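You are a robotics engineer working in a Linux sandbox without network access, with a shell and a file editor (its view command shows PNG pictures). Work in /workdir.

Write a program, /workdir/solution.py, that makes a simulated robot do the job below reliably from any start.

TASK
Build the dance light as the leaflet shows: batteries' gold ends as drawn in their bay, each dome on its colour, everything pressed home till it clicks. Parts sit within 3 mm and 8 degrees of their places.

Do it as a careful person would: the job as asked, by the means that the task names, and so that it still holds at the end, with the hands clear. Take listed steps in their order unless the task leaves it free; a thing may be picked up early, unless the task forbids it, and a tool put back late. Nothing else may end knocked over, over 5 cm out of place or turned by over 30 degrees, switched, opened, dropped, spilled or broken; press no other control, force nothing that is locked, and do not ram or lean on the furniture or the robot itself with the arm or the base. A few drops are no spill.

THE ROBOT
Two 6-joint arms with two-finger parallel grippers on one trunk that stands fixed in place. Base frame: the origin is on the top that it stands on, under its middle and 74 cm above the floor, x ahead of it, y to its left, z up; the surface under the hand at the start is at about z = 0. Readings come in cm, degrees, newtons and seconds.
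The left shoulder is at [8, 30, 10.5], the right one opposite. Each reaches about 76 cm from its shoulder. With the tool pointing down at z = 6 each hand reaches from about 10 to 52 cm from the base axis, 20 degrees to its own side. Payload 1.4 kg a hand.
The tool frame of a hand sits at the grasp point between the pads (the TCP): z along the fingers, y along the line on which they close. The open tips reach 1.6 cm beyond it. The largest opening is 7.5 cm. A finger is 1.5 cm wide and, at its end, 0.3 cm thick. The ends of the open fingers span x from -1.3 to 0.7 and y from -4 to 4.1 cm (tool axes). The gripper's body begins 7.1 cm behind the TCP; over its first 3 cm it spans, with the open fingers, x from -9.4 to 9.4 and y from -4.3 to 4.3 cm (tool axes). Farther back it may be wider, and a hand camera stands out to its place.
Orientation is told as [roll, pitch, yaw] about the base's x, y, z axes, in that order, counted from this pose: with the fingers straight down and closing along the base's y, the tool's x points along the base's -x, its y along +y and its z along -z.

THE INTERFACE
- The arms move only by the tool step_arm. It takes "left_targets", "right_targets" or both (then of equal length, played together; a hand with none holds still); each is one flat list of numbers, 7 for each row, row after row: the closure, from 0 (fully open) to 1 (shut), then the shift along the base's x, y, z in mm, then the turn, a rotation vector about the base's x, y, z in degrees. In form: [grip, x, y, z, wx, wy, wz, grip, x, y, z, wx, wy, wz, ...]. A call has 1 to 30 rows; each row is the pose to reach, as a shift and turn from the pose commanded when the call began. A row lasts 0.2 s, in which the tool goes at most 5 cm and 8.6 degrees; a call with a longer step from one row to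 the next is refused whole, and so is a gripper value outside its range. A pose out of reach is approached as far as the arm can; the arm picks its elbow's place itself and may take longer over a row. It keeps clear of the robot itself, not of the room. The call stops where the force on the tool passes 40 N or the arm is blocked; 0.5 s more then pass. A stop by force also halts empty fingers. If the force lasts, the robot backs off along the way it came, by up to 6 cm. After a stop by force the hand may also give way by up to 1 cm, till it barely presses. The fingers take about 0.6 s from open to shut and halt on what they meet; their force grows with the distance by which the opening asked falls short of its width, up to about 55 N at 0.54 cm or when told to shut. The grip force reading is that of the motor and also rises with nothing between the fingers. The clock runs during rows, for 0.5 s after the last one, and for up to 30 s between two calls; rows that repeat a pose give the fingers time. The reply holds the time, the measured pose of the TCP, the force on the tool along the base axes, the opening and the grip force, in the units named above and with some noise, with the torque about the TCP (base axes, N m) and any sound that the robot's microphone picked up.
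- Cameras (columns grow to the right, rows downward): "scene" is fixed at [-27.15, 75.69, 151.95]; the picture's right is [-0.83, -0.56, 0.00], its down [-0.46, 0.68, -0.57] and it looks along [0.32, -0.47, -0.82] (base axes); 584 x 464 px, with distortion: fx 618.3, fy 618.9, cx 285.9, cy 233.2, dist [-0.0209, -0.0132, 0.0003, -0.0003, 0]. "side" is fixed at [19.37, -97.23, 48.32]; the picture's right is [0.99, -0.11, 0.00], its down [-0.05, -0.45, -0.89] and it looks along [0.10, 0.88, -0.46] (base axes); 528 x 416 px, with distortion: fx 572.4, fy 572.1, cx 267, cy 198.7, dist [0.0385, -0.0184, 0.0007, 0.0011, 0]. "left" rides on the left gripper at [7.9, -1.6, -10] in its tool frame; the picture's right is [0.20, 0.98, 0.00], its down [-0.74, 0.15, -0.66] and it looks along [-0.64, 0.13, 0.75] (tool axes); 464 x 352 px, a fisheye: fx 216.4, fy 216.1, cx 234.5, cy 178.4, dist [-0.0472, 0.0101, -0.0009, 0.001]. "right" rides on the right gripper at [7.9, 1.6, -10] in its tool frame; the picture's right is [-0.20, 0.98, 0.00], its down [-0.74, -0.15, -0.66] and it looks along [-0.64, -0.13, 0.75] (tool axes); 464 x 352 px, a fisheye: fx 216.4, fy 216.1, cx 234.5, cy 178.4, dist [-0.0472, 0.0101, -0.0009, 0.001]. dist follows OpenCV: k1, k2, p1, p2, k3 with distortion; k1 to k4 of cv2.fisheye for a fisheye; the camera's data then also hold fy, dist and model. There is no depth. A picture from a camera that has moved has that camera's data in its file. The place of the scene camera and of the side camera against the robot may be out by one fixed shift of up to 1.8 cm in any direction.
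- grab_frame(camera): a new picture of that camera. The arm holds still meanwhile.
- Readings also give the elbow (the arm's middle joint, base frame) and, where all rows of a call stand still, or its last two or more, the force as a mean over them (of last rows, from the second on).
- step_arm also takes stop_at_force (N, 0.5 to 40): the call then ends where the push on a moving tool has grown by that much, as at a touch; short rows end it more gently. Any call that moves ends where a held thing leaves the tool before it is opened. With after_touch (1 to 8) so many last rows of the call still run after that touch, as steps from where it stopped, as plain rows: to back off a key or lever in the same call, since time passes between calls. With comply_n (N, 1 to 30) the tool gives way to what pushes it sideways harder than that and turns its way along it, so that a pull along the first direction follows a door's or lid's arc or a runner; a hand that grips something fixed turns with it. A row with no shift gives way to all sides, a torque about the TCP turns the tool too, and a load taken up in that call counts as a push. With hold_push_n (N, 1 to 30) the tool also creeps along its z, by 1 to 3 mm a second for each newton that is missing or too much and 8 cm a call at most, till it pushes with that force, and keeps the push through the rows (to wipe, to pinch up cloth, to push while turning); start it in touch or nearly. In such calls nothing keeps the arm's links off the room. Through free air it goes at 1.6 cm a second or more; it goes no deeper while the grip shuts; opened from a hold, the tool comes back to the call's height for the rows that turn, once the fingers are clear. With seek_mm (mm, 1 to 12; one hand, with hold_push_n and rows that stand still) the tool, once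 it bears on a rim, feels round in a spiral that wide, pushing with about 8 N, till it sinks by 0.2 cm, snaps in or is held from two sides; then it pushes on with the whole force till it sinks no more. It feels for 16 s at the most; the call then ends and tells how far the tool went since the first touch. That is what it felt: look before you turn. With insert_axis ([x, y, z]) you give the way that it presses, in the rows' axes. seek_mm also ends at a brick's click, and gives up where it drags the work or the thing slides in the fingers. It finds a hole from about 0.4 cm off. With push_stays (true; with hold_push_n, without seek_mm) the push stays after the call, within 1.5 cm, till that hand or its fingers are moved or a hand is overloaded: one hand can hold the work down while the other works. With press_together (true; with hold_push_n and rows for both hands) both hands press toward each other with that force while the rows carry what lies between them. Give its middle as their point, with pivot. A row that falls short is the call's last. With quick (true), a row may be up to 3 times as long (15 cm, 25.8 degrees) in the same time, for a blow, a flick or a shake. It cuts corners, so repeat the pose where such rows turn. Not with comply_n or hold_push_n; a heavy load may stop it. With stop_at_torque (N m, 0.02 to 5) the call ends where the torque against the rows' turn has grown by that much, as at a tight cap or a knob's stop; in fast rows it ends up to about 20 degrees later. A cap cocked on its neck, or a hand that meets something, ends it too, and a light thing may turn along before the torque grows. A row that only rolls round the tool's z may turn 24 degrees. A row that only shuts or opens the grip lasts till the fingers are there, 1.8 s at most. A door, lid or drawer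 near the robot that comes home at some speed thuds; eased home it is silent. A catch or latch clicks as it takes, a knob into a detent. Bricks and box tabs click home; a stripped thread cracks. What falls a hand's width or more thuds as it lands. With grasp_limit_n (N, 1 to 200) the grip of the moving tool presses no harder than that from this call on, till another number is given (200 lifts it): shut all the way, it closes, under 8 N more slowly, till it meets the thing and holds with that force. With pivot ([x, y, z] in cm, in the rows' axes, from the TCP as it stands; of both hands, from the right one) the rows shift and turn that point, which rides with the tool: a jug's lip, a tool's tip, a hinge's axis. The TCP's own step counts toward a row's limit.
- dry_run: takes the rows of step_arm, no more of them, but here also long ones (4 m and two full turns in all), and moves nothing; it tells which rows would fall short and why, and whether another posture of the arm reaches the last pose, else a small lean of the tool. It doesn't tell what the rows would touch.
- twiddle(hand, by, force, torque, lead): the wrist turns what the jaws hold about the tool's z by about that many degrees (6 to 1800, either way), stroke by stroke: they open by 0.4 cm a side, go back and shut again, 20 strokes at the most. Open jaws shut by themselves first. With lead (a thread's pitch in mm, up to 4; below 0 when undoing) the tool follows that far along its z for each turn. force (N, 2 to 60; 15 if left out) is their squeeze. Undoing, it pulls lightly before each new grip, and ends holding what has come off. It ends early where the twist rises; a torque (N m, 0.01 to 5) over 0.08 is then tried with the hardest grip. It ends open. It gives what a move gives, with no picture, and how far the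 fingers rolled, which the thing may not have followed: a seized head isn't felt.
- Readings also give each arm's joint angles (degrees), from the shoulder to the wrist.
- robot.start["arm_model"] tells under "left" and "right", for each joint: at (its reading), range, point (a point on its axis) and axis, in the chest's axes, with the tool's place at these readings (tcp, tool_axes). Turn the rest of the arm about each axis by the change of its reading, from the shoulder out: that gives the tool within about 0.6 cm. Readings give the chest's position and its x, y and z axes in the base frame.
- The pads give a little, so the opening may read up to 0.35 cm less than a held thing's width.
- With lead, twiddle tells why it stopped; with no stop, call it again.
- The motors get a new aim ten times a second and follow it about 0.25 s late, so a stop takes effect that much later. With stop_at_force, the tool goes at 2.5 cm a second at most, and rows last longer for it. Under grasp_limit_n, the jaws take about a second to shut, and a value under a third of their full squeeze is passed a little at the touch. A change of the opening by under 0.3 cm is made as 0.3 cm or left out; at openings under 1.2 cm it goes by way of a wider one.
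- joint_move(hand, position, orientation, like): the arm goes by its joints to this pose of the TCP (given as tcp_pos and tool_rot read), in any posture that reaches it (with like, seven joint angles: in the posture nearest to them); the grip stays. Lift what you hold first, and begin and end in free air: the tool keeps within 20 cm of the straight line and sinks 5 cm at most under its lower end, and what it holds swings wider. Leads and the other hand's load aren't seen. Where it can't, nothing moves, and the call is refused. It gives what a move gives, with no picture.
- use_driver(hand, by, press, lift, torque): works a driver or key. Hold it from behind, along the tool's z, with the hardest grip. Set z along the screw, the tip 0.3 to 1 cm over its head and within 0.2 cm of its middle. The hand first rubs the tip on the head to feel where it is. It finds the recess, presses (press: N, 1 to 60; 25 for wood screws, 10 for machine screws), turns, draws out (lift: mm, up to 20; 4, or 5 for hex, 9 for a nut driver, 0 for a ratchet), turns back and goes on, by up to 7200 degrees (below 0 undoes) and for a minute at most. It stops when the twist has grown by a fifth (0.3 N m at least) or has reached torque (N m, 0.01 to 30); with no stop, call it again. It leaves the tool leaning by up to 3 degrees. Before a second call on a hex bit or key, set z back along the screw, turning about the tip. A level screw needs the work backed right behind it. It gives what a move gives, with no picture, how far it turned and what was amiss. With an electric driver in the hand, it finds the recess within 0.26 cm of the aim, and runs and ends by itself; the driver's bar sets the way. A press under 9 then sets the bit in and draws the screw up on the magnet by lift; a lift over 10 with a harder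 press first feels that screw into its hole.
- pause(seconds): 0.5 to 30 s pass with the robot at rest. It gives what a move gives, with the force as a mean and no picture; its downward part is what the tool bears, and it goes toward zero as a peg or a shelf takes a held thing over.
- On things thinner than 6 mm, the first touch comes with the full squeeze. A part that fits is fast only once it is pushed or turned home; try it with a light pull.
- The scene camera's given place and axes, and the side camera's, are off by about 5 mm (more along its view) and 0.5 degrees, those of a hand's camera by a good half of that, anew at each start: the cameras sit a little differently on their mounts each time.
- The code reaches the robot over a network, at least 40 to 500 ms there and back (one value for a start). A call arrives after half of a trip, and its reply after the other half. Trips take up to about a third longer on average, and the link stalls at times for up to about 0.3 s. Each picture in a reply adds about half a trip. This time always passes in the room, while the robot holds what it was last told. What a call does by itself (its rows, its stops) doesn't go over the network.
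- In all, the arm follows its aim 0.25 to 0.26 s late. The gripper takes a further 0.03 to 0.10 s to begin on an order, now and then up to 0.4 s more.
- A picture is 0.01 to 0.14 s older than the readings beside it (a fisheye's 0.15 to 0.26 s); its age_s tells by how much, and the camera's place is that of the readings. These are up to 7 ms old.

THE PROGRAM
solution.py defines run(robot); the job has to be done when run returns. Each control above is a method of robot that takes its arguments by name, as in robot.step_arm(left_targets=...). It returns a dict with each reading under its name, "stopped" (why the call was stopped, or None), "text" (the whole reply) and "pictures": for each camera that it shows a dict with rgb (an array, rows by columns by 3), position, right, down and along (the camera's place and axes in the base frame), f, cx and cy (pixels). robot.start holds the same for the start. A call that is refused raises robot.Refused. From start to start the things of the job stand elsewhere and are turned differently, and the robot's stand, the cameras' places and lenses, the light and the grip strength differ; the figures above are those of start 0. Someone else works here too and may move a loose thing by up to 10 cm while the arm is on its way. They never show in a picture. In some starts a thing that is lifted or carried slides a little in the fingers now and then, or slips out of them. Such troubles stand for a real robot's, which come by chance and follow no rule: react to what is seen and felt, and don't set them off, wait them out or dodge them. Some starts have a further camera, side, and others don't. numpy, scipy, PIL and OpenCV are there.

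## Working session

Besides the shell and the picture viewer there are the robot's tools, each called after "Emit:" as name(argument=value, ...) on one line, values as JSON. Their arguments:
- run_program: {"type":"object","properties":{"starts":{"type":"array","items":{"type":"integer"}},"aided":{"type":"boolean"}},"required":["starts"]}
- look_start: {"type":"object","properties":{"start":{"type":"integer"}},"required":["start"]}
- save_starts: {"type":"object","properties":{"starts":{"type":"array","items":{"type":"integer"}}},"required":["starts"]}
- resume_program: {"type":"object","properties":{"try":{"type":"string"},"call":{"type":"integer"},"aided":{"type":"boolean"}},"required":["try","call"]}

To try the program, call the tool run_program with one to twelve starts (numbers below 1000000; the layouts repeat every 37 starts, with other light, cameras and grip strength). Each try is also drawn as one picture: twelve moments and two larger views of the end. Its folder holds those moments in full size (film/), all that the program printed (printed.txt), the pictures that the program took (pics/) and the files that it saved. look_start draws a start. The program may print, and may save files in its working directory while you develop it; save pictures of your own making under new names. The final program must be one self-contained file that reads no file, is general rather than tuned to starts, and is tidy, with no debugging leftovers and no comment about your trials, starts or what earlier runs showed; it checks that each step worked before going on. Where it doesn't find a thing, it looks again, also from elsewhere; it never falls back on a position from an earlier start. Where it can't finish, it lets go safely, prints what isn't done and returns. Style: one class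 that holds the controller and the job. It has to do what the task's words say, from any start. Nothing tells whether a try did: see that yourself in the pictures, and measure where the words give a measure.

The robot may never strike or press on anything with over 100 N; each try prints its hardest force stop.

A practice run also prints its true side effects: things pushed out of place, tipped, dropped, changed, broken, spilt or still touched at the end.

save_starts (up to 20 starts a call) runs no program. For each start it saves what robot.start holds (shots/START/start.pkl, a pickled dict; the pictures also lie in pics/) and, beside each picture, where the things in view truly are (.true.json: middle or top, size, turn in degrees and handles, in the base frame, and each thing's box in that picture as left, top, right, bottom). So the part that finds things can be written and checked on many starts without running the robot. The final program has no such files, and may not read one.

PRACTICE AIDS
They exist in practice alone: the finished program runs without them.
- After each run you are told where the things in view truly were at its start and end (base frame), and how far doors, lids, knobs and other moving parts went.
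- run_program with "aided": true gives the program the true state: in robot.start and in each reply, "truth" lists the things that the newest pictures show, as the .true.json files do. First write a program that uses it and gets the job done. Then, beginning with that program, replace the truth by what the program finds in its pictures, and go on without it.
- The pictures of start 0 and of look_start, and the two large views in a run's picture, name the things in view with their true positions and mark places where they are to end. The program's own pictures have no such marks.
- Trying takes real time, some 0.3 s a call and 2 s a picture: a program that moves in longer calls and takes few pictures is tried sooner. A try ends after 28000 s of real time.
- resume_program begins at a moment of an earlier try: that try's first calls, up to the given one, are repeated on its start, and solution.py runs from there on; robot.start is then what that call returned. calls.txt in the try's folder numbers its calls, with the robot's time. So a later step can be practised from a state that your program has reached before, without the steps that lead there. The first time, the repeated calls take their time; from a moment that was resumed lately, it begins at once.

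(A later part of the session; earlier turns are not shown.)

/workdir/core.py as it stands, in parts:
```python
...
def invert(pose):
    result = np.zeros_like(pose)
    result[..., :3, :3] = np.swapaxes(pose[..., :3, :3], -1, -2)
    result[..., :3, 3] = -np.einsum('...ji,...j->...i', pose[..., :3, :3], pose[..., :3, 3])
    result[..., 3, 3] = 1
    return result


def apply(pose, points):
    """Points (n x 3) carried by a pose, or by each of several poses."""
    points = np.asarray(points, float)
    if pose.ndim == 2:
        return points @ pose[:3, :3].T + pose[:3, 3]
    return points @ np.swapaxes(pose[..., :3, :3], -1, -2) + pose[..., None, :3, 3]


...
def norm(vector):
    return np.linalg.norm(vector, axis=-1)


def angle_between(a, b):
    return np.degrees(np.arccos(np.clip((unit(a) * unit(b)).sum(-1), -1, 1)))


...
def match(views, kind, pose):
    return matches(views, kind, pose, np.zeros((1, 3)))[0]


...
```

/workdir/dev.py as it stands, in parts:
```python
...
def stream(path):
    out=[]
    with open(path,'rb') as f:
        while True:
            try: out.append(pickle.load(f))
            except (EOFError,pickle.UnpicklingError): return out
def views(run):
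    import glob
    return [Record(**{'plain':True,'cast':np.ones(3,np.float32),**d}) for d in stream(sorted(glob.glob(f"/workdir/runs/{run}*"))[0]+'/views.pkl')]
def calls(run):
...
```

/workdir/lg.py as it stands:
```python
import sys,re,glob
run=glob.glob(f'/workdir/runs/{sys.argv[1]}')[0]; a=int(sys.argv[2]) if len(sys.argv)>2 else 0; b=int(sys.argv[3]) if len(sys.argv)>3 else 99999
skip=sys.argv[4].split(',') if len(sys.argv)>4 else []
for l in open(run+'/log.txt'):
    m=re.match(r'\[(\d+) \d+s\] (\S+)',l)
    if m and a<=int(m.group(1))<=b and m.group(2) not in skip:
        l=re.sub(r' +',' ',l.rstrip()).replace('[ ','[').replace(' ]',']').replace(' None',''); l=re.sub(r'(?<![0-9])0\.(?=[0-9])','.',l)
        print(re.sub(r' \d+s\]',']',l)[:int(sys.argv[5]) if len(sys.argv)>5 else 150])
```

```bash
cd /workdir && awk '$1>="18:50:00" && $1<"21:10"' mon.log | awk 'NR%5==1' | cut -c1-170; for s in 10 26 27 34 3 4 6 9 11 12 13 14; do stat -c "%n %y" runs/031_start$s/log.txt | cut -c1-50; done
```

```text
18:51:42 583 3400 15:295 14:0 102:0 14:0 107:0 14:0 14:0 107:0 107:0 
19:01:42 2122 1861 15:303 14:2 190:75 14:2 194:98 14:3 15:2 177:65 176:81 14:2 181:84 14:3 222:64 14:3 199:69 14:2 221:81 14:3 164:70 14:3 14:3 189:68 220:67 14:3 203:68 
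19:11:43 2174 1809 15:311 14:6 190:152 14:5 205:184 15:6 15:5 189:171 216:182 14:6 212:166 14:6 196:175 14:6 199:102 14:5 212:164 14:5 186:176 14:6 14:6 185:146 224:166 1
19:21:43 2107 1877 15:318 14:9 193:224 15:8 197:298 15:9 15:8 194:244 193:279 14:10 209:193 15:9 204:290 14:8 186:221 15:8 221:268 14:9 185:260 14:9 15:9 160:251 198:210 
19:31:44 2121 1863 15:327 14:13 191:263 15:10 196:409 15:11 15:10 193:381 194:286 14:15 209:221 15:11 224:449 15:11 195:238 15:11 195:378 14:11 183:384 14:11 15:13 185:39
19:41:45 1980 2004 15:337 14:16 190:329 15:13 171:489 15:13 15:13 179:483 194:290 14:17 200:318 15:13 224:574 15:15 217:267 14:13 197:489 15:13 15:14 183:512 218:447 14:1
19:51:46 1879 2105 15:346 14:18 191:439 15:15 200:586 15:14 15:15 177:616 196:371 15:19 209:431 15:14 225:704 15:17 217:371 14:15 190:596 15:14 15:16 185:644 219:563 
20:01:47 1228 2755 15:354 14:20 191:596 15:19 193:663 15:17 15:17 179:708 196:511 15:22 216:488 15:16 170:772 
20:11:47 1032 2952 15:360 15:23 193:716 15:22 193:724 15:19 165:820 15:25 209:559 15:19 178:864 
20:21:48 509 3475 15:368 15:24 200:902 
20:31:48 488 3496 15:377 15:27 178:1148 
20:41:48 512 3472 15:386 15:29 200:1297 
20:51:48 487 3497 15:394 15:32 177:1468 
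21:01:48 346 3638 15:404 15:34 
runs/031_start10/log.txt 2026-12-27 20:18:22.64381
runs/031_start26/log.txt 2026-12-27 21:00:51.77190
runs/031_start27/log.txt 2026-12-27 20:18:48.44381
runs/031_start34/log.txt 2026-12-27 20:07:59.11179
runs/031_start3/log.txt 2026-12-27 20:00:21.791780
runs/031_start4/log.txt 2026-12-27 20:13:35.839808
runs/031_start6/log.txt 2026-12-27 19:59:18.839778
runs/031_start9/log.txt 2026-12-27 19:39:58.799738
runs/031_start11/log.txt 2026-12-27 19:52:52.11176
runs/031_start12/log.txt 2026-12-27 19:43:06.94774
runs/031_start13/log.txt 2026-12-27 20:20:04.91182
runs/031_start14/log.txt 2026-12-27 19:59:55.74778
```

```bash
cd /workdir && python3 lg.py 031_start3 100 700 kit,inspect 130 | head -150
```

```text
[101] peck [0. 0. 0.] [-.07 .1 .14] 4.6 .89 .1
[102] press 18 [-.02 -.02 -.35] [-.1 -.7 18.8] True
[106] ===== battery [-8.15 2.53 2.1] [24.96 38.18 2.08]
[111] plan left True 9.37 2.6 [0. 0. -1.] [-0. 0. -1.] [27.14 35.6 78.66 64.57 86.67 -53.22]
[115] hover [0. .04 .1] .78 -.15
[119] shut 2.46 [-.09 -.02 .86]
[125] held [-.05 -.08 0.] 3.53 .66 2.46
[130] peck [0. 0. 0.] [-.12 -.09 .13] 6.4 .89 .1
[131] press 18 [-.03 -.05 -.42] [.3 -.6 18.7] True
[171] stock cover:1.0@27,46 bulb:.94@37,44 orange:.91@30,-15 knob:.9@47,-25 yellow:.9@32,-23 bulb:.9@31,30 bulb:.89@41,37 red:.87@
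[171] ===== cover [-8.15 0. 3.6] [27.27 46.1 .73]
[176] plan left True 11.88 1.2 [0. .01 -1.] [0. 0. -1.] [24.22 31.2 79.71 67.98 86.68 -56.13]
[180] hover [.1 -.01 .07] .86 -.0
[183] shut 1.09 [-.09 -.04 .82]
[189] held [-0. -.04 -.03] .08 .98 1.09
[193] hook 0 [.08 .06 -.03 .18 .06 -.26] [-2.2 -.6 3.1]
[194] press 18 [.03 -.07 -.33] [.6 0. 20.1] True
[198] ===== bulb [8. 0. 4.65] [37.27 45. 1.58]
[203] plan left True 4.48 1.4 [.04 .57 -.82] [.66 .48 -.57] [75.88 17.91 125.64 62.4 136.34 -56.76]
[207] hover [-.04 .09 .12] .85 -.02
[210] shut 1.26 [-.04 -0. 1.24]
[217] held [.01 .09 .01] .81 .59 1.26
[220] peck [0. 0. 0.] [.13 -.02 .43] 5.8 .08 .01
[223] peck [-.04 0. .03] [-0. .09 -.02] 2.8 .81 .09
[224] press 18 [-.08 -.05 -.44] [.6 -1. 18.4] True
[228] ===== bulb [5.4 -4.5 4.65] [44. 30.4 1.51]
[234] plan left True 4.7 1.4 [.66 .07 -.75] [-.24 -.73 -.64] [-10.88 20.64 119.34 69.85 45.07 48.2]
[238] hover [.11 -0. .08] .82 .06
[241] shut 1.26 [.01 .09 1.22]
[248] held [.03 .03 -0.] .27 .64 1.26
[251] peck [0. 0. 0.] [-.13 -.05 -.08] 3.8 .57 .06
[252] press 18 [.14 .15 -.43] [1.8 -.7 17.] True
[256] ===== bulb [.2 -4.5 4.65] [34.08 33.77 1.55]
[262] plan left True 4.46 1.4 [.54 .19 -.82] [-.09 -.81 -.57] [-14.67 26.05 114.87 65.8 37.13 55.45]
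[266] hover [.12 .04 .07] .82 .14
[269] shut 1.26 [-.12 -.1 1.2]
[276] held [.01 -.07 .02] .1 .54 1.26
[281] peck [0. 0. 0.] [-.05 .02 -0.] 5.4 .61 .07
[282] press 18 [.04 .14 -.46] [1.2 -1.2 19.1] False
[283] press 25 [.06 .21 -.61] [3.5 -.3 24.7] True
[287] ===== bulb [5.4 4.5 4.65] [29.91 30.31 1.56]
[292] plan left [33.55 -8.78 1.5] .92 1.4 [0. -0. -1.] [0. -0. -1.] [48.43 42.86 66.59 69.12 86.44 107.41]
[296] hover [.03 .02 .08] .63 .13
[299] shut 1.26 [.02 -.01 1.27]
[313] plan left True 4.23 1.4 [-.29 -.5 -.82] [.66 .48 -.57] [71.51 25.22 114.12 61.87 138.17 -62.85]
[317] hover [.11 -.01 -.11] .84 .15
[323] shut 1.26 [-.07 .01 1.24]
[330] held [-.01 0. 0.] .6 .69 1.26
[334] peck [0. 0. 0.] [.03 .04 -.03] 3.6 .65 .07
[335] press 18 [-.08 -.07 -.48] [1.5 -.4 19.4] True
[339] ===== bulb [.2 4.5 4.65] [40.3 36.71 1.54]
[345] plan left [26.78 45.55 1.5] -.71 1.4 [-0. -0. -1.] [0. 0. -1.] [-49.03 -.22 127.17 52.47 87.55 99.96]
[349] hover [-.06 .16 .11] .55 .14
[352] shut 1.23 [.04 -.01 1.14]
[366] plan left True 4.61 1.4 [.66 -.39 -.64] [-.32 -.56 -.77] [8.54 31.2 94.19 71.32 50.07 61.61]
[370] hover [.18 -.02 .14] .81 .15
[376] shut 1.26 [-.11 -.05 1.23]
[383] held [-.02 -.1 -.01] .14 .72 1.26
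[386] peck [0. 0. 0.] [.12 .03 .28] 5.2 .25 .03
[387] press 18 [.11 .15 -.4] [-.2 -2. 17.] False
[393] peck [-.04 0. -.09] [-.07 -.02 .04] 5.2 .65 .08
[394] press 18 [.23 .27 -.6] [-3.4 -3.2 20.5] False
[395] press 25 [.28 .36 -.79] [-3.3 -3.9 25.1] False
[399] peck [-.04 0. -.21] [.03 .03 .03] 5.0 .18 .23
[400] press 18 [.19 .28 -.54] [-4.8 -2.7 20.7] False
[405] peck [-.08 -.04 -.28] [-.2 -.08 .18] 7.9 .01 .03
[409] peck [0. -.12 -.27] [.07 -.22 .22] 6.2 .01 .0
[414] peck [-.08 .12 -.25] [-.12 .15 .21] 6.1 .01 .01
[417] peck [0. -.08 -.24] [.03 -.05 .05] 8.1 .07 .12
[420] peck [.04 .12 -.26] [-.01 .06 .05] 6.3 .04 .1
[425] peck [-.08 -.16 -.28] [-.05 -.31 .24] 7.1 .0 .0
[430] peck [.04 .16 -.26] [.05 .18 .22] 5.6 .0 .0
[435] peck [-.04 -.08 -.25] [-0. .03 .01] 4.4 .08 .2
[438] peck [-.04 -.08 -.26] [-.06 0. -.01] 6.4 .1 .34
[441] peck [-.04 -.04 -.27] [-.03 -.01 .04] 7.1 .06 .34
[446] peck [-.04 -.04 -.29] [-.01 -.03 .05] 6.6 .05 .31
[451] held [.02 .05 -.01] 1.19 .66 1.26
[454] peck [0. 0. -0.] [-.01 .09 .21] 5.7 .36 .04
[455] press 18 [.14 .14 -.45] [-.3 -1.5 19.3] False
[461] peck [0. -.04 -.13] [.04 -.12 .29] 7.0 .07 .02
[464] peck [-.04 0. -.13] [-.09 .05 .22] 8.4 .08 .03
[469] peck [-.04 -.04 -.15] [.01 -.03 .19] 7.7 .08 .02
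[474] peck [-.08 -.04 -.17] [-.14 -.05 .31] 7.7 .02 .01
[477] peck [.12 .04 -.16] [.19 -.04 .24] 5.7 .01 .0
[481] peck [.08 .12 -.17] [.03 .11 .17] 6.3 .03 .0
[485] peck [-.12 -.16 -.18] [-.1 -.1 .3] 8.9 .0 .0
[488] peck [-.16 .16 -.17] [-.24 .18 .27] 6.7 .0 .0
[491] peck [.12 .16 -.17] [.27 .08 .23] 6.6 .01 .0
[495] peck [0. -.24 -.17] [.02 -.21 .36] 7.7 .0 .0
[500] peck [.04 .2 -.16] [.08 .28 .24] 5.0 .01 .0
[505] peck [-.24 -.08 -.16] [-.33 -.02 .31] 7.4 .0 .0
[508] peck [-.08 .2 -.16] [.03 .15 .2] 7.4 .01 .0
[513] held [-.03 -.04 -.02] .79 .67 1.26
[518] peck [0. 0. -0.] [-.19 .09 .19] 5.5 .16 .02
[519] press 18 [.08 .1 -.35] [.2 .8 19.6] False
[524] peck [0. 0. -.16] [.06 -.06 .02] 5.4 .51 .06
[525] press 18 [.16 .33 -.57] [-2.9 -2.9 20.7] False
[526] press 25 [.2 .42 -.76] [-4.6 -2.6 25.5] False
[532] peck [-.04 0. -.27] [.29 -.17 .21] 5.6 .0 .0
[537] peck [-.04 0. -.25] [.05 .11 -.03] 5.5 .34 .12
[538] press 18 [.21 .24 -.54] [-2.9 -3.6 20.] False
[544] peck [-.08 -.04 -.29] [-.25 -.03 .16] 7.0 .0 .0
[549] peck [-.04 -.04 -.28] [-.23 -0. .16] 5.6 .0 .0
[553] peck [0. 0. -.27] [.01 .07 -.02] 5.4 .2 .17
[554] press 18 [.27 .29 -.59] [-4. -2.8 19.7] False
[556] Setback: the bulb did not click home
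[569] ===== bulb [-2.4 0. 4.65] [11.8 -7.75 .6]
[573] plan left True 11.71 1.4 [-0. -0. -1.] [0. 0. -1.] [30.87 16.59 98.42 64.06 86.59 -78.07]
[577] hover [-.13 -.02 -.06] .89 .1
[580] shut 1.26 [-.01 -.03 .69]
[588] held [-.02 -.01 -.04] .7 .47 1.26
[593] peck [0. 0. 0.] [-.04 -.08 .1] 4.8 .49 .05
[594] press 18 [-.07 -.07 -.28] [1.5 .8 17.8] True
[598] ===== bulb [.2 4.5 4.65] [40.92 43.54 1.55]
[604] plan left [46.78 4.45 .7] -.96 1.4 [0. 0. -1.] [-0. 0. -1.] [37.61 44.14 66.47 68.14 86.54 -113.33]
[608] hover [-.05 .13 .05] .61 .14
[613] shut 1.26 [-.14 -.05 1.09]
[628] plan left True 2.02 1.4 [.57 .3 -.77] [.38 .66 -.64] [57.78 39.91 86.99 80.36 129.55 -52.15]
[632] hover [.08 0. -.05] .77 .15
[635] shut 1.26 [-.08 .07 1.22]
[642] held [-.03 .04 .02] .94 .67 1.26
[647] peck [0. 0. -0.] [-.02 .05 -.01] 3.7 .62 .07
[648] press 18 [-.06 -.15 -.51] [-.5 -1. 18.2] True
[652] ===== dome purple [5.4 -4.5 4.] [16.77 -14.87 1.47]
[656] plan left True 10.85 2.8 [.09 -.63 -.77] [-.24 -.73 -.64] [-10.48 21.04 119.77 68.75 44.86 48.78]
[660] hover [.01 -.04 .03] .79 -.07
[663] shut 2.63 [-.08 -.07 .78]
[670] held [.07 -.02 .05] .86 .76 2.63
[675] peck [0. 0. 0.] [-.01 -.03 .08] 5.1 .71 .08
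[676] press 18 [.07 .13 -.42] [.3 1.2 18.6] True
[680] ===== dome green [-2.4 0. 4.] [22.55 -20.52 2.27]
[685] plan left True 10.74 2.8 [.44 -.62 -.65] [-.2 -.61 -.77] [-.77 28.07 99.98 66.79 49.47 64.97]
[689] hover [-.03 -.13 .06] .67 -.0
[693] shut 2.6 [-.02 .04 .83]
[700] held [-.02 -.12 .04] .89 .83 2.6
```

```bash
cd /workdir && cat t12.py t14.py vz.py | head -90
```

```text
from dev import *
import vz,sys
def crop2(v,c,h,parts,kit=None,S=300):
    u=project(v,c); k=216/norm(v.pose[:3,3]-c); z=S/2/(h*k)
    im=cv2.warpAffine(v.rgb,np.array([[z,0,S/2-z*u[0]],[0,z,S/2-z*u[1]]]),(S,S),flags=cv2.INTER_CUBIC)
    im=(255*(im/255.)**.75).astype(np.uint8)
    def dots(px,col):
        for p in px:
            a=(p-u)*z+S/2
            if abs(a).max()<1e3: cv2.circle(im,tuple(int(x*16) for x in a),10,col,-1,cv2.LINE_AA,4)
    for kind,pose in parts: dots(outline(v,kind,pose).pixels,(255,0,255))
    if kit is not None:
        for s in SOCKETS:
            for r,hh,n in ((1.9,0,30),(1.08,.6,20),(.4,.6,10)): dots(project(v,apply(kit,s+circle(r,hh,n))),(0,255,255))
    return im
def heldcrops(run,kind,h=3,S=300):
    ims=[]
    for v in views(run):
        if v.held and v.held['kind']==kind:
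            P=v.tool@v.held['grasp']
            ims.append(vz.lab(vz.fl(crop2(v,apply(v.tool,[0,0,1.3]),h,[(kind,P)],kit_pose(v.state[34:]),S)),f'{v.call} {v.tag[5:]}'))
        elif v.tag=='left '+kind: ims.append(vz.lab(vz.fl(crop2(v,apply(v.tool,[0,0,1.3])-3*Z,h,[],kit_pose(v.state[34:]),S)),f'{v.call} {v.tag}'))
    return ims
if __name__=='__main__':
    vz.save('a',vz.grid(heldcrops(sys.argv[1],sys.argv[2],float(sys.argv[3])),5))
from dev import *
import sys
NAMES={'bulb':('bulb',.65),'battery':('battery',0),'cover':('cover',.9),'dome':('dome',1.7),'knob':('wheel',.9),'spindle':('spindle',2.6),'ball':('ball',0)}
def check(run):
  for v in views(run):
    if v.held:
        kind=v.held['kind']; P=v.tool@v.held['grasp']; c=apply(P,NAMES[kind][1]*Z)
        T=[t for t in v.truth if NAMES[kind][0] in t['name'] and norm(np.array(t['centre'])-c)<2]
        if T: t=T[0]; e=c-t['centre']; print(v.call,v.tag,'est-true',e,'tool',v.tool[:3,:3].T@e,'tilt',round(angle_between(P[:3,2],Z)),t['tilt'],t['centre'])
        else: print(v.call,v.tag,'none')
if __name__=='__main__': check(sys.argv[1])
import cv2, numpy as np, pickle, json, sys
def load(s): return pickle.load(open(f'/workdir/shots/{s}/start.pkl','rb'))
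def save(name,rgb): cv2.imwrite(f'/workdir/v/{name}.png',cv2.cvtColor(np.ascontiguousarray(rgb),cv2.COLOR_RGB2BGR))
def up(im,k): return cv2.resize(im,None,fx=k,fy=k,interpolation=cv2.INTER_CUBIC)
def grid(ims,n):
    h=max(i.shape[0] for i in ims); w=max(i.shape[1] for i in ims)
    rows=(len(ims)+n-1)//n
    G=np.zeros((rows*h,n*w,3),np.uint8)
    for k,i in enumerate(ims): G[(k//n)*h:(k//n)*h+i.shape[0],(k%n)*w:(k%n)*w+i.shape[1]]=i
    return G
def rd(p): return cv2.cvtColor(cv2.imread(p),cv2.COLOR_BGR2RGB)
def fl(im): return im[::-1,::-1].copy()
def lab(im,t):
    im=np.ascontiguousarray(im); cv2.putText(im,str(t),(4,18),0,0.6,(255,255,0),2); return im
def pics(run):
    L=pickle.load(open(f'/workdir/runs/{run}/log.pkl','rb')); out=[]; last=None
    for n,t,k,o in L:
        if 'left_tcp_pos' in o: last=o
        if n=='grab_frame': out.append((k['camera'],t,o['pictures'][k['camera']],last))
    return out
```

```bash
cd /workdir && cat > t50.py <<'EOF'
"""per insertion summary: t50.py GLOB kinds"""
from dev import *
import glob,re,sys
def lines(run): return [(int(m.group(1)),m.group(2),l) for l in open(run+'/log.txt') for m in [re.match(r'\[(\d+) \d+s\] (\S+)',l)] if m]
def nums(l): return [float(x) for x in re.findall(r'-?\d+\.?\d*(?:e-?\d+)?',l[l.index(']')+1:])]
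def episodes(run):
    L=lines(run); V=[v for v in stream(run+'/views.pkl') if v['held']]; V=[{k:x for k,x in v.items() if k in('call','held','tool','arm','q','state')} for v in V]
    E=[]; cur=None
    for n,w,l in L:
        if w=='held':
            if cur is None or cur.pecks and cur.kind!='ball':
                v=[v for v in V if v['call']<=n][-1]
                cur=Record(run=run,n=n,kind=v['held']['kind'],v=v,held=nums(l),pecks=[],presses=[],end='',clicked=False); E.append(cur)
        elif cur and w=='peck': cur.pecks.append(nums(l))
        elif cur and w=='press': cur.presses.append(nums(l)); cur.clicked|='True' in l
        elif cur and w=='regrasp': cur.end+='R'
        elif w in('=====','Setback:'): cur=None
    return E
if __name__=='__main__':
  for run in sorted(glob.glob('/workdir/runs/'+sys.argv[1])):
    for e in episodes(run):
        if e.kind not in sys.argv[2].split(','): continue
        g=invert(e.v['held']['grasp']); lean=angle_between(g[:3,2],-Z)
        low=apply(g,[[x,0,1.6] for x in(-.75,.75)])[:,2].min()
        z=[p[5] for p in e.pecks]
        if len(sys.argv)>3 and e.clicked and len(z)<=int(sys.argv[3]): continue
        print(run.split('start')[1],e.n,e.v['arm'][0],'lean%.0f low%.2f'%(lean,low),'fit%.2f'%e.held[4],'d%.2f a%.0f'%(norm(np.array(e.held[:3])),e.held[3]),'OK' if e.clicked else '--',e.end,len(e.presses),' '.join('%d'%round(100*x) for x in z))
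EOF
python3 t50.py '031*' bulb 3; python3 t50.py '031*' bulb | grep -c OK;  python3 t50.py '031*' bulb | awk '$9=="OK"{print $4,$5}' | sed 's/lean//;s/low//' | awk '{printf "%s/%s ",$1,$2}'
```

```text
10 211 l lean10 low0.55 fit0.56 d0.23 a1 --  6 40 5 -32 -36
10 244 l lean11 low0.66 fit0.72 d0.21 a1 --  5 -44 -47 -46 -49
10 276 l lean12 low0.76 fit0.65 d0.02 a0 -- R 6 -58 -60 -62 -64
10 390 l lean20 low0.35 fit0.66 d0.43 a1 --  6 44 -12 -64 -63
10 424 l lean18 low0.48 fit0.72 d0.51 a6 --  5 -35 -43 -47 -48
10 454 l lean25 low0.41 fit0.65 d0.07 a1 --  5 -54 -48 -51 -51
10 601 l lean50 low-0.11 fit0.53 d0.08 a1 --  3 13 7 11 8 42 10 12 10 9 9 10 9 12 43
10 662 l lean50 low-0.12 fit0.50 d0.01 a0 --  4 4 4 4 3 35 6 5 38 3 4 6 4 5 6
10 731 l lean51 low-0.13 fit0.48 d0.01 a0 --  3 19 15 17 47 20 48 19 19 19 44 20 20 21 53
10 825 l lean35 low0.34 fit0.64 d0.20 a2 OK  3 38 40 40 39 44 39 42 37 41 38 3
10 903 l lean45 low0.42 fit0.55 d0.14 a0 OK  1 60 64 62 64 16
12 326 l lean45 low0.36 fit0.69 d0.05 a0 --  2 -1
12 358 l lean45 low0.28 fit0.62 d0.11 a1 --  0 94 80 81 80 96 76 78 105 72 71 104 71 103 79
12 422 l lean46 low0.30 fit0.67 d0.04 a1 --  3 110 97 83 103 104 86 93 120 79 114 83 109 85 77
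12 491 l lean47 low0.32 fit0.59 d0.08 a1 --  4 100 93 81 103 81 83 108 77 41 92 38 38
13 448 l lean60 low0.21 fit0.62 d0.10 a0 OK  3 3 0 1 0 -1 34 2 3 -3 38 42 51 0
14 258 l lean45 low-0.14 fit0.57 d0.03 a1 --  4 -12 -21 -21 -20 24 -22 21 -15 -14 -16 -14 -12 -17 -19
14 335 l lean46 low-0.14 fit0.59 d0.02 a1 --  3 -22 -26 -26 -27 -26 -28 -26 -26 -26 -26 -27 -27 -28 -29
14 406 l lean45 low-0.12 fit0.57 d0.03 a0 --  3 -24 -26 -30 -27 -30 -32 -26 -27 -27 -27 -25 -25 -30 -30
14 567 r lean45 low0.26 fit0.61 d0.13 a0 --  0 377 380 386 391 376 370 362 351 338 329 304 273 261 236
14 658 r lean45 low0.22 fit0.74 d0.19 a3 --  0 264 262 253 246 238 232 225 227 219 211 199 199 183 177
14 733 r lean43 low0.28 fit0.79 d0.04 a1 --  0 145 142 140 140 149 133 139 138 141 127 137 142 150 133
14 834 r lean50 low0.41 fit0.65 d0.08 a0 OK  1 306 296 293 230 212 7 34 34 33 34 33 -11
26 721 l lean40 low0.32 fit0.50 d0.14 a2 OK R 6 15 9 7 10 9 -35 6 -35 -34
26 893 l lean45 low0.20 fit0.60 d0.18 a2 --  0 97 106 100 105 105 116 109 106 113 105 105 91 106 90
26 961 l lean43 low0.26 fit0.59 d0.09 a1 --  0 116 132 128 137 129 134 140 136 140 132 138 131 132 135
26 1033 l lean44 low0.28 fit0.59 d0.03 a1 --  0 128 139 146 151 147 155 144 150 151 149 156 155 148 148
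26 1244 l lean35 low0.36 fit0.61 d0.13 a1 --  1 43 46 42 38 39 50 37 39 45 43 36 42 42 44
26 1308 l lean36 low0.37 fit0.69 d0.13 a2 --  1 28 28 30 28 25 27 29 27 29 22 26 29 18 31
26 1373 l lean34 low0.45 fit0.66 d0.05 a1 --  1 21 12 19 17 19 18 18 13 14 15 10 17 14 15
26 1464 l lean0 low0.36 fit0.71 d0.16 a1 OK  1 47 46 49 44 45 -2
27 336 l lean44 low-0.05 fit0.59 d0.09 a0 --  3 27 -9 -10 -10 -10 -12 -12 -11 -10 -11 -10 -10 -10 -10
27 416 l lean44 low-0.07 fit0.58 d0.01 a0 --  3 27 -6 -7 -8 -8 -11 -7 -10 -12 -10 -12 -7 -8 -9
27 496 l lean44 low-0.08 fit0.60 d0.09 a1 --  3 22 -12 -12 -14 -14 -10 -15 -15 -12 -14 -15 -14 -14 -15
27 604 l lean39 low0.15 fit0.71 d0.31 a2 --  2 -9 12 -2 9 11 -4 -9 14 -8 5 -11 13 12 -7
27 670 l lean38 low0.20 fit0.69 d0.07 a1 OK R 5 -20 9 11 -26 -25
27 735 l lean45 low0.01 fit0.42 d0.12 a2 --  0 181 177 168 155 155 161 167 176 176 181 188 190 192 199
27 810 l lean43 low0.04 fit0.56 d0.16 a2 --  0 181 184 184 175 169 170 165 170 169 172 178 184 184 187
27 885 l lean43 low0.10 fit0.61 d0.07 a2 --  0 166 165 153 149 167 172 181 180 182 182 190 191 187 187
27 1140 r lean30 low0.53 fit0.63 d0.18 a2 --  1 41 36 35 41 44 39 40 37 43 42 40 45 39 39
27 1213 r lean29 low0.59 fit0.55 d0.07 a1 --  5 43 43 36 40 34 36 36 32 25 30 26 3 23 0
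27 1286 r lean29 low0.63 fit0.69 d0.05 a1 --  5 24 -12 -15 -21
27 1423 l lean30 low0.28 fit0.55 d0.32 a2 --  0 44 44 51 46 53 30 47 52 40 48 40 49 42 50
27 1490 l lean29 low0.36 fit0.63 d0.05 a1 --  1 37 28 39 37 29 36 35 35 33 30 35 39 33 38
27 1558 l lean30 low0.40 fit0.65 d0.07 a1 --  0 30 33 39 32 38 32 32 38 33 37 37 36 27 36
3 383 l lean40 low0.35 fit0.72 d0.10 a0 --  4 28 4 3 18 22 21 5 5 24 22 1 -1 4 5
3 451 l lean40 low0.36 fit0.66 d0.05 a1 --  1 21 29 22 19 31 24 17 30 27 23 36 24 31 20
3 513 l lean41 low0.37 fit0.67 d0.05 a1 --  5 19 2 21 -3 16 16 -2
34 461 l lean45 low0.27 fit0.68 d0.20 a1 OK  1 48 49 48 49 0
34 526 l lean40 low-0.05 fit0.80 d0.13 a2 --  2 -2 174 168 167 164 163 182 197 228 217 227 224 231 220
34 636 l lean38 low-0.03 fit0.71 d0.04 a0 --  0 182 199 193 194 195 204 205 208 223 217 222 235 233 237
34 739 l lean39 low-0.05 fit0.73 d0.02 a1 --  0 199 188 196 200 204 196 212 210 205 231 218 219 221 234
4 411 l lean45 low0.37 fit0.52 d0.02 a1 OK R 5 1 35 37 6 37 5 5
6 243 l lean50 low0.37 fit0.40 d0.08 a1 --  0 55 58 52 57 53 56 56 54 61 56 59 58 56 57
6 302 l lean51 low0.32 fit0.39 d0.02 a1 OK  2 59 62 55 59 59 20
9 264 l lean55 low0.25 fit0.55 d0.04 a1 OK R 5 -24 22 -24 -26 18 -27
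62
45/0.29 45/0.38 35/0.39 35/0.34 45/0.42 50/0.46 55/0.36 55/0.19 55/0.34 60/0.18 40/0.35 40/0.33 45/0.27 40/0.40 55/0.25 45/0.32 40/0.33 60/0.21 50/0.25 60/0.26 55/0.18 5/0.33 50/0.41 45/0.41 55/0.24 55/0.25 40/0.32 60/0.25 0/0.31 0/0.36 45/0.34 49/0.21 38/0.20 40/0.20 55/0.27 50/0.22 55/0.30 55/0.28 0/0.14 50/0.30 55/0.19 55/0.28 50/0.27 45/0.27 40/0.35 50/0.20 60/0.25 60/0.25 45/0.37 50/0.33 55/0.28 50/0.08 45/0.25 51/0.32 40/0.38 40/0.35 40/0.39 50/0.29 55/0.25 50/0.21 50/0.28 45/0.38 
```

```bash
cd /workdir && python3 lg.py 031_start12 300 375 inspect 130; python3 lg.py 031_start34 500 550 inspect 130; python3 lg.py 031_start14 540 585 inspect 130;  python3 lg.py 031_start26 865 905 inspect 130; python3 lg.py 031_start27 690 750 inspect 130; cat t28.py
```

```text
[306] stock bulb:.96@48,24 bulb:.95@35,34 yellow:.93@44,-32 bulb:.91@47,32 knob:.89@29,-35 red:.86@35,-16 purple:.86@27,-31 blue:.
[306] ===== bulb [-2.4 0. 4.65] [35.61 33.52 1.56]
[310] plan left True 2.24 1.4 [.7 -.11 -.71] [-.47 -.53 -.71] [22.35 25.13 106.98 65.3 45.07 66.59]
[314] hover [.12 -.13 .19] .85 -.45
[319] shut 1.27 [.02 -.05 1.39]
[326] held [-.02 -.05 -.01] .37 .69 1.27
[331] peck [0. 0. 0.] [.03 .04 -.01] 5.7 .62 .07
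[332] press 18 [.18 .13 -.43] [-.1 -1.7 19.9] False
[333] press 25 [.21 .14 -.52] [-2.7 -.9 23.4] False
[337] ===== bulb [5.4 4.5 4.65] [48.47 23.01 1.5]
[343] plan left True 1.77 1.4 [.28 -.65 -.71] [.71 -0. -.71] [77.23 19.39 113.77 34.39 131.09 -103.9]
[347] hover [.14 -.04 .21] .64 -.05
[351] shut 1.24 [.07 -.03 1.34]
[358] held [.11 .01 -.03] .66 .62 1.24
[363] peck [0. 0. 0.] [.01 .23 .94] 10.5 .01 .0
[367] peck [-.04 0. .37] [-.05 -.21 .8] 8.1 .03 .0
[370] peck [-.04 0. .41] [-.09 -.01 .81] 7.0 .04 .0
[375] peck [0. .04 .41] [-.05 -.05 .8] 6.8 .02 .0
[512] plan left True -2.45 1.4 [.76 .02 -.65] [.63 -.13 -.77] [87.81 -22.37 153.11 40.83 127.96 -106.49]
[516] hover [-0. -.09 -.19] .79 -.06
[519] shut 1.26 [.11 .03 1.15]
[526] held [.13 -.02 -.01] 1.73 .8 1.26
[529] peck [0. 0. 0.] [.05 .09 -.02] 4.9 .57 .06
[530] press 18 [-.02 .07 -.05] [-.7 1. 8.6] False
[531] press 25 [-.01 .07 -.05] [-.2 -.4 7.5] False
[544] peck [0. -.08 -.32] [1.06 -2.3 1.74] .8 .0 .0
[553] plan right True .85 1.4 [.7 -0. -.71] [-.22 .67 -.71] [7.08 37.82 85.93 66.99 45.63 76.66]
[557] hover [.07 .11 .1] .77 -.36
[560] shut 1.26 [.02 -.02 1.25]
[567] held [-.03 .12 .04] .32 .61 1.26
[574] peck [0. 0. 0.] [-.78 1.12 3.77] 16.9 .0 .0
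[581] peck [0. 0. 0.] [-.47 1. 3.8] 14.7 .0 .0
[877] plan left True 5.61 1.4 [-.34 -.58 -.74] [.47 -.53 -.71] [125.61 -34.56 159.85 36.73 136.35 -106.76]
[881] hover [.09 -.01 -.11] .5 -.16
[884] shut 1.25 [-.04 .06 1.11]
[893] held [.05 -.17 -.05] 2.31 .6 1.25
[898] peck [0. 0. 0.] [-.19 -.75 .97] 9.8 .0 .0
[903] peck [0. .04 .4] [-.05 .24 1.06] 14.4 .01 .0
[690] peck [0. 0. -.33] [-0. .1 -.26] 5.0 .43 .45
[691] press 18 [.23 .03 -.34] [-1.4 -.3 21.2] False
[692] press 25 [.31 .03 -.41] [-3.2 .8 27.1] False
[698] peck [-.04 .08 -.31] [-.07 .1 -.25] 5.8 .04 .87
[701] regrasp left [0. 0. -1.] 10.8
[705] hover [.07 -.16 .03] .25 .15
[708] shut 1.25 [.12 -.09 .86]
[709] press 18 [-.03 .05 -.21] [.1 -.5 18.5] True
[713] ===== bulb [5.4 4.5 4.65] [46.83 35.85 .72]
[719] plan left True -3.93 1.4 [.61 .35 -.71] [-.57 -.42 -.71] [32.12 14.75 123.44 66.33 46.63 60.84]
[723] hover [.05 .17 .28] .65 -.19
[728] shut 1.25 [.06 0. 1.22]
[735] held [-.11 -.04 -.01] 1.99 .42 1.25
[740] peck [0. 0. 0.] [.52 .12 1.81] 21.4 .0 .0
[745] peck [0. 0. .02] [.53 .07 1.77] 21.4 .0 .0
[750] peck [0. 0. .06] [.54 -0. 1.68] 21.0 .0 .0
from dev import *
run,a,b=sys.argv[1],int(sys.argv[2]),int(sys.argv[3])
for n,name,k,o in calls(run):
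    if a<=n<=b and 'time' in o:
        h='left' if 'left_targets' in k or k.get('hand')=='left' or k.get('camera')=='left' else 'right'
        rows=len(k.get(h+'_targets',[]))//7
        print(n,name[:4],h[0],rows,'t',o.get('time'),np.array(o[h+'_tcp_pos']),np.array(o[h+'_tool_rot']),'F',np.array(o[h+'_ft_force']),'w',o[h+'_gripper_width'],o.get('heard') or '',o.get('stopped') or '')
```

```bash
cd /workdir && python3 t28.py 031_start12 329 337; echo; python3 t28.py 031_start12 358 368; echo; python3 t28.py 031_start34 527 545; echo; python3 t28.py 031_start14 566 576; echo;  python3 t28.py 031_start26 893 900; echo; python3 t28.py 031_start27 735 742; ls runs/031_start12 runs/031_start12/film
```

```text
329 step l 4 t 835.4 [27.25  5.69  8.25] [ 1.5 47.2 52.4] F [ 2.1 -0.4 -0.8] w 1.27  
330 step l 4 t 837.2 [27.21  5.66  8.32] [ 1.7 47.2 52.5] F [-0.8  0.6 -1.7] w 1.27  
331 step l 12 t 840.5 [27.29  5.74  7.4 ] [ 1.5 47.1 52.5] F [ 0.  -0.7  5.7] w 1.27  
332 step l 7 t 842.9 [27.4   5.81  6.99] [ 1.1 45.8 52. ] F [-0.1 -1.7 19.9] w 1.27  
333 step l 2 t 844.3 [27.43  5.84  6.87] [ 1.  45.7 51.8] F [-2.7 -0.9 23.4] w 1.27  
334 step l 12 t 847.8 [27.26  5.71  7.34] [ 1.5 46.5 52.4] F [-1.8 -0.3 -0.4] w 1.27 snap 
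335 step l 2 t 849.4 [27.27  5.71  7.34] [ 1.2 46.5 52.1] F [-1.3  0.   0.9] w 2.05  
336 step l 4 t 851.3 [27.32  5.71  8.32] [ 1.6 46.6 52.3] F [ 2.4 -0.4 -0.5] w 2.05  
337 step l 3 t 852.9 [27.34  5.77 10.32] [ 1.6 46.6 52.3] F [-0.5 -0.5 -1.7] w 2.05  

359 step l 4 t 909.2 [27.56 -3.38  7.38] [   3.8   42.9 -175.5] F [0.7 0.  2.7] w 1.24  
360 step l 3 t 910.8 [27.76 -3.22  7.39] [   3.4   42.8 -175.2] F [-1.2  3.8  1.5] w 1.24  
361 step l 3 t 912.3 [27.76 -3.32  7.43] [   2.7   42.9 -176. ] F [-1.7  2.2  2.8] w 1.24  
362 step l 5 t 914.2 [27.75 -3.3   7.43] [   3.1   43.  -175.7] F [-0.5  0.8  4.8] w 1.24  
363 step l 9 t 917.0 [27.66 -3.29  7.41] [   3.3   43.6 -175.5] F [-2.   2.4 10.5] w 1.24  
364 step l 12 t 920.5 [27.71 -3.13  7.36] [   2.8   42.7 -175.9] F [-0.8  0.2 -1.6] w 1.24  
365 step l 2 t 922.0 [27.67 -3.46  7.63] [   3.4   42.9 -175.3] F [0.2 1.2 0.2] w 1.24  
366 step l 2 t 923.4 [27.6  -3.62  7.66] [   3.6   43.  -175.5] F [-0.2  1.5  0.7] w 1.24  
367 step l 11 t 926.6 [27.62 -3.69  7.29] [   4.7   43.  -174.4] F [0.1 0.9 8.1] w 1.24  
368 step l 12 t 930.0 [27.59 -3.61  7.58] [   2.9   43.  -176.2] F [ 0.5  0.6 -1. ] w 1.24  

527 step l 3 t 1122.5 [20.02 12.23  6.9 ] [ -3.5  36.7 167.7] F [-1.4  0.2  1.3] w 1.26  
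528 step l 1 t 1123.5 [20.04 12.16  6.92] [ -3.5  36.6 167.4] F [ 0.1 -0.9  0.3] w 1.26  
529 step l 9 t 1126.0 [20.08 12.15  6.01] [ -4.4  37.1 166.3] F [ 0.1 -0.4  4.9] w 1.26  
530 step l 7 t 1127.1 [20.04 12.21  5.97] [ -4.8  37.2 166. ] F [-0.7  1.   8.6] w 1.26  
531 step l 3 t 1128.0 [20.05 12.21  5.97] [ -4.9  37.2 166. ] F [-0.2 -0.4  7.5] w 1.26  
532 step l 13 t 1131.3 [23.56  7.86 10.16] [  8.5  53.3 176. ] F [ 0.2  0.9 -0.5] w 1.26  
533 step l 30 t 1133.0 [23.98  6.79 10.77] [ 11.4  55.1 178.3] F [0.6 0.2 0. ] w 1.26  
534 step l 2 t 1134.2 [24.13  6.91 10.55] [  9.3  53.9 177.4] F [-0.8  1.6 -0.2] w 1.26  
535 step l 30 t 1136.5 [23.88  5.97 12.71] [  19.2   59.7 -174.1] F [-0.7 -0.8  0. ] w 1.26  
536 step l 10 t 1139.2 [22.4   8.52 10.88] [  9.   55.3 177.7] F [ 1.5  1.3 -1. ] w 1.26  
537 step l 30 t 1145.6 [23.47  5.81 13.52] [  25.2   62.9 -168.5] F [-0.1  0.7 -1. ] w 1.26  
538 step l 30 t 1147.7 [23.59  5.54 14.1 ] [  30.2   64.7 -162.9] F [ 1.1  1.3 -0.1] w 1.26  
539 step l 16 t 1151.7 [22.85  6.85 12.74] [  18.3   61.4 -174.1] F [ 1.6  0.8 -1.2] w 1.26  
540 step l 30 t 1155.4 [23.13  5.1  13.94] [  28.5   64.2 -165.7] F [-0.6 -0.1  0.6] w 1.26  
541 step l 30 t 1157.1 [23.13  4.94 14.01] [  30.3   65.  -163.5] F [-0.4  0.8  0.2] w 1.26  
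542 step l 30 t 1163.8 [22.07  7.78 11.13] [  11.2   56.  -179.6] F [ 0.2 -1.2 -1. ] w 1.26  
543 step l 21 t 1168.7 [21.11  9.51  9.14] [  3.1  48.4 172.6] F [-0.6  0.7 -0.5] w 1.26  
544 step l 26 t 1174.7 [20.78  9.81  7.54] [  0.4  46.7 170.1] F [ 1.4 -0.2  0.8] w 1.26  
545 step l 18 t 1179.0 [22.18  7.24  8.79] [  1.6  48.  171.3] F [ 0.6  0.7 -0.8] w 1.26  

566 step r 4 t 1174.7 [ 41.31 -10.17  10.67] [ -2.3  46.7 -75.1] F [-5.2  2.7  5.7] w 1.26  
568 step r 8 t 1178.2 [ 41.27 -10.19  10.65] [ -2.6  47.8 -75.7] F [-1.6  3.  10.2] w 1.26  
569 step r 16 t 1181.9 [ 41.2  -10.16  10.66] [ -3.   48.6 -76.3] F [-2.4  4.  10.7] w 1.26  
570 step r 30 t 1188.5 [ 41.06 -10.13  10.61] [ -3.3  49.2 -76.6] F [-3.   3.1  8.8] w 1.26  
571 step r 3 t 1189.7 [ 40.97 -10.15  10.53] [ -3.8  49.2 -76.9] F [-3.6  3.2  9.2] w 1.26  
572 step r 30 t 1196.3 [ 40.99 -10.16  10.56] [ -3.6  49.5 -76.9] F [-2.2  3.3 10.8] w 1.26  
573 step r 2 t 1197.3 [ 41.   -10.16  10.54] [ -3.6  49.4 -76.8] F [-4.3  2.7 11.2] w 1.26  
574 step r 22 t 1202.3 [41.07 -9.96 10.37] [ -3.5  49.3 -77. ] F [-3.   1.9 16.9] w 1.26  
575 step r 19 t 1206.7 [40.83 -9.46 10.09] [ -2.7  47.8 -76.5] F [ 1.4 -1.  13.1] w 1.26  
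576 step r 18 t 1210.9 [ 41.22 -10.05  10.31] [ -4.7  48.5 -77. ] F [-4.5  5.6  8.4] w 1.26  

894 step l 4 t 1969.7 [8.81 7.69 9.92] [  9.3  47.4 140.8] F [ 1.6 -0.8  3.6] w 1.25  
895 step l 1 t 1970.5 [8.81 7.65 9.82] [  8.7  47.2 140.4] F [ 0.2 -1.6  5.5] w 1.25  
896 step l 2 t 1971.6 [8.64 7.6  9.92] [  9.3  47.4 140.4] F [ 2.  -2.9  2.5] w 1.25  
897 step l 2 t 1972.6 [8.57 7.58 9.92] [  9.1  47.5 140.1] F [ 0.2 -1.9  3.7] w 1.25  
898 step l 8 t 1974.8 [8.45 7.25 9.4 ] [ 11.1  47.3 141.9] F [-0.8 -0.6  9.8] w 1.25  
899 step l 10 t 1977.4 [8.61 7.19 9.54] [  7.3  45.7 139.5] F [ 0.8  0.4 -0.6] w 1.25  
900 step l 6 t 1979.3 [8.69 8.18 9.97] [  8.9  46.2 139.7] F [-2.4 -0.4  2.4] w 1.25  

736 step l 5 t 1372.8 [16.24  7.19  9.15] [ 6.2 46.1 42.7] F [ 5.6  4.7 12.6] w 1.25  
737 step l 3 t 1374.0 [16.21  7.22  9.16] [ 6.1 46.1 42.4] F [ 4.9  4.7 14.2] w 1.25  
738 step l 8 t 1376.4 [16.16  7.24  9.17] [ 5.6 46.2 41.8] F [ 5.   5.6 15.4] w 1.25  
739 step l 7 t 1378.4 [16.14  7.25  9.18] [ 5.5 46.2 41.7] F [ 6.1  5.  14. ] w 1.25  
740 step l 9 t 1380.9 [16.3   7.17  9.08] [ 5.9 45.8 42.7] F [ 3.8  2.4 21.4] w 1.25  
741 step l 6 t 1382.8 [16.17  7.26  9.23] [ 5.3 46.4 41.6] F [ 3.1  3.6 15.3] w 1.25  
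742 step l 5 t 1384.4 [16.23  7.18  9.15] [ 5.8 46.1 42.7] F [ 8.1  6.6 15.5] w 1.25  
runs/031_start12:
calls.pkl
calls.txt
film
film.png
log.txt
pics
printed.txt
snap115.pkl
snap143.pkl
snap169.pkl
snap187.pkl
snap201.pkl
snap265.pkl
snap276.pkl
snap337.pkl
snap566.pkl
snap595.pkl
snap649.pkl
snap728.pkl
snap739.pkl
snap747.pkl
snap756.pkl
snap764.pkl
snap772.pkl
snap780.pkl
snap789.pkl
snap82.pkl
solution.py
views.pkl

runs/031_start12/film:
00_0s.png
01_55s.png
02_113s.png
03_162s.png
04_284s.png
05_448s.png
06_721s.png
07_973s.png
08_1200s.png
09_1405s.png
10_1739s.png
11_2049s.png
```

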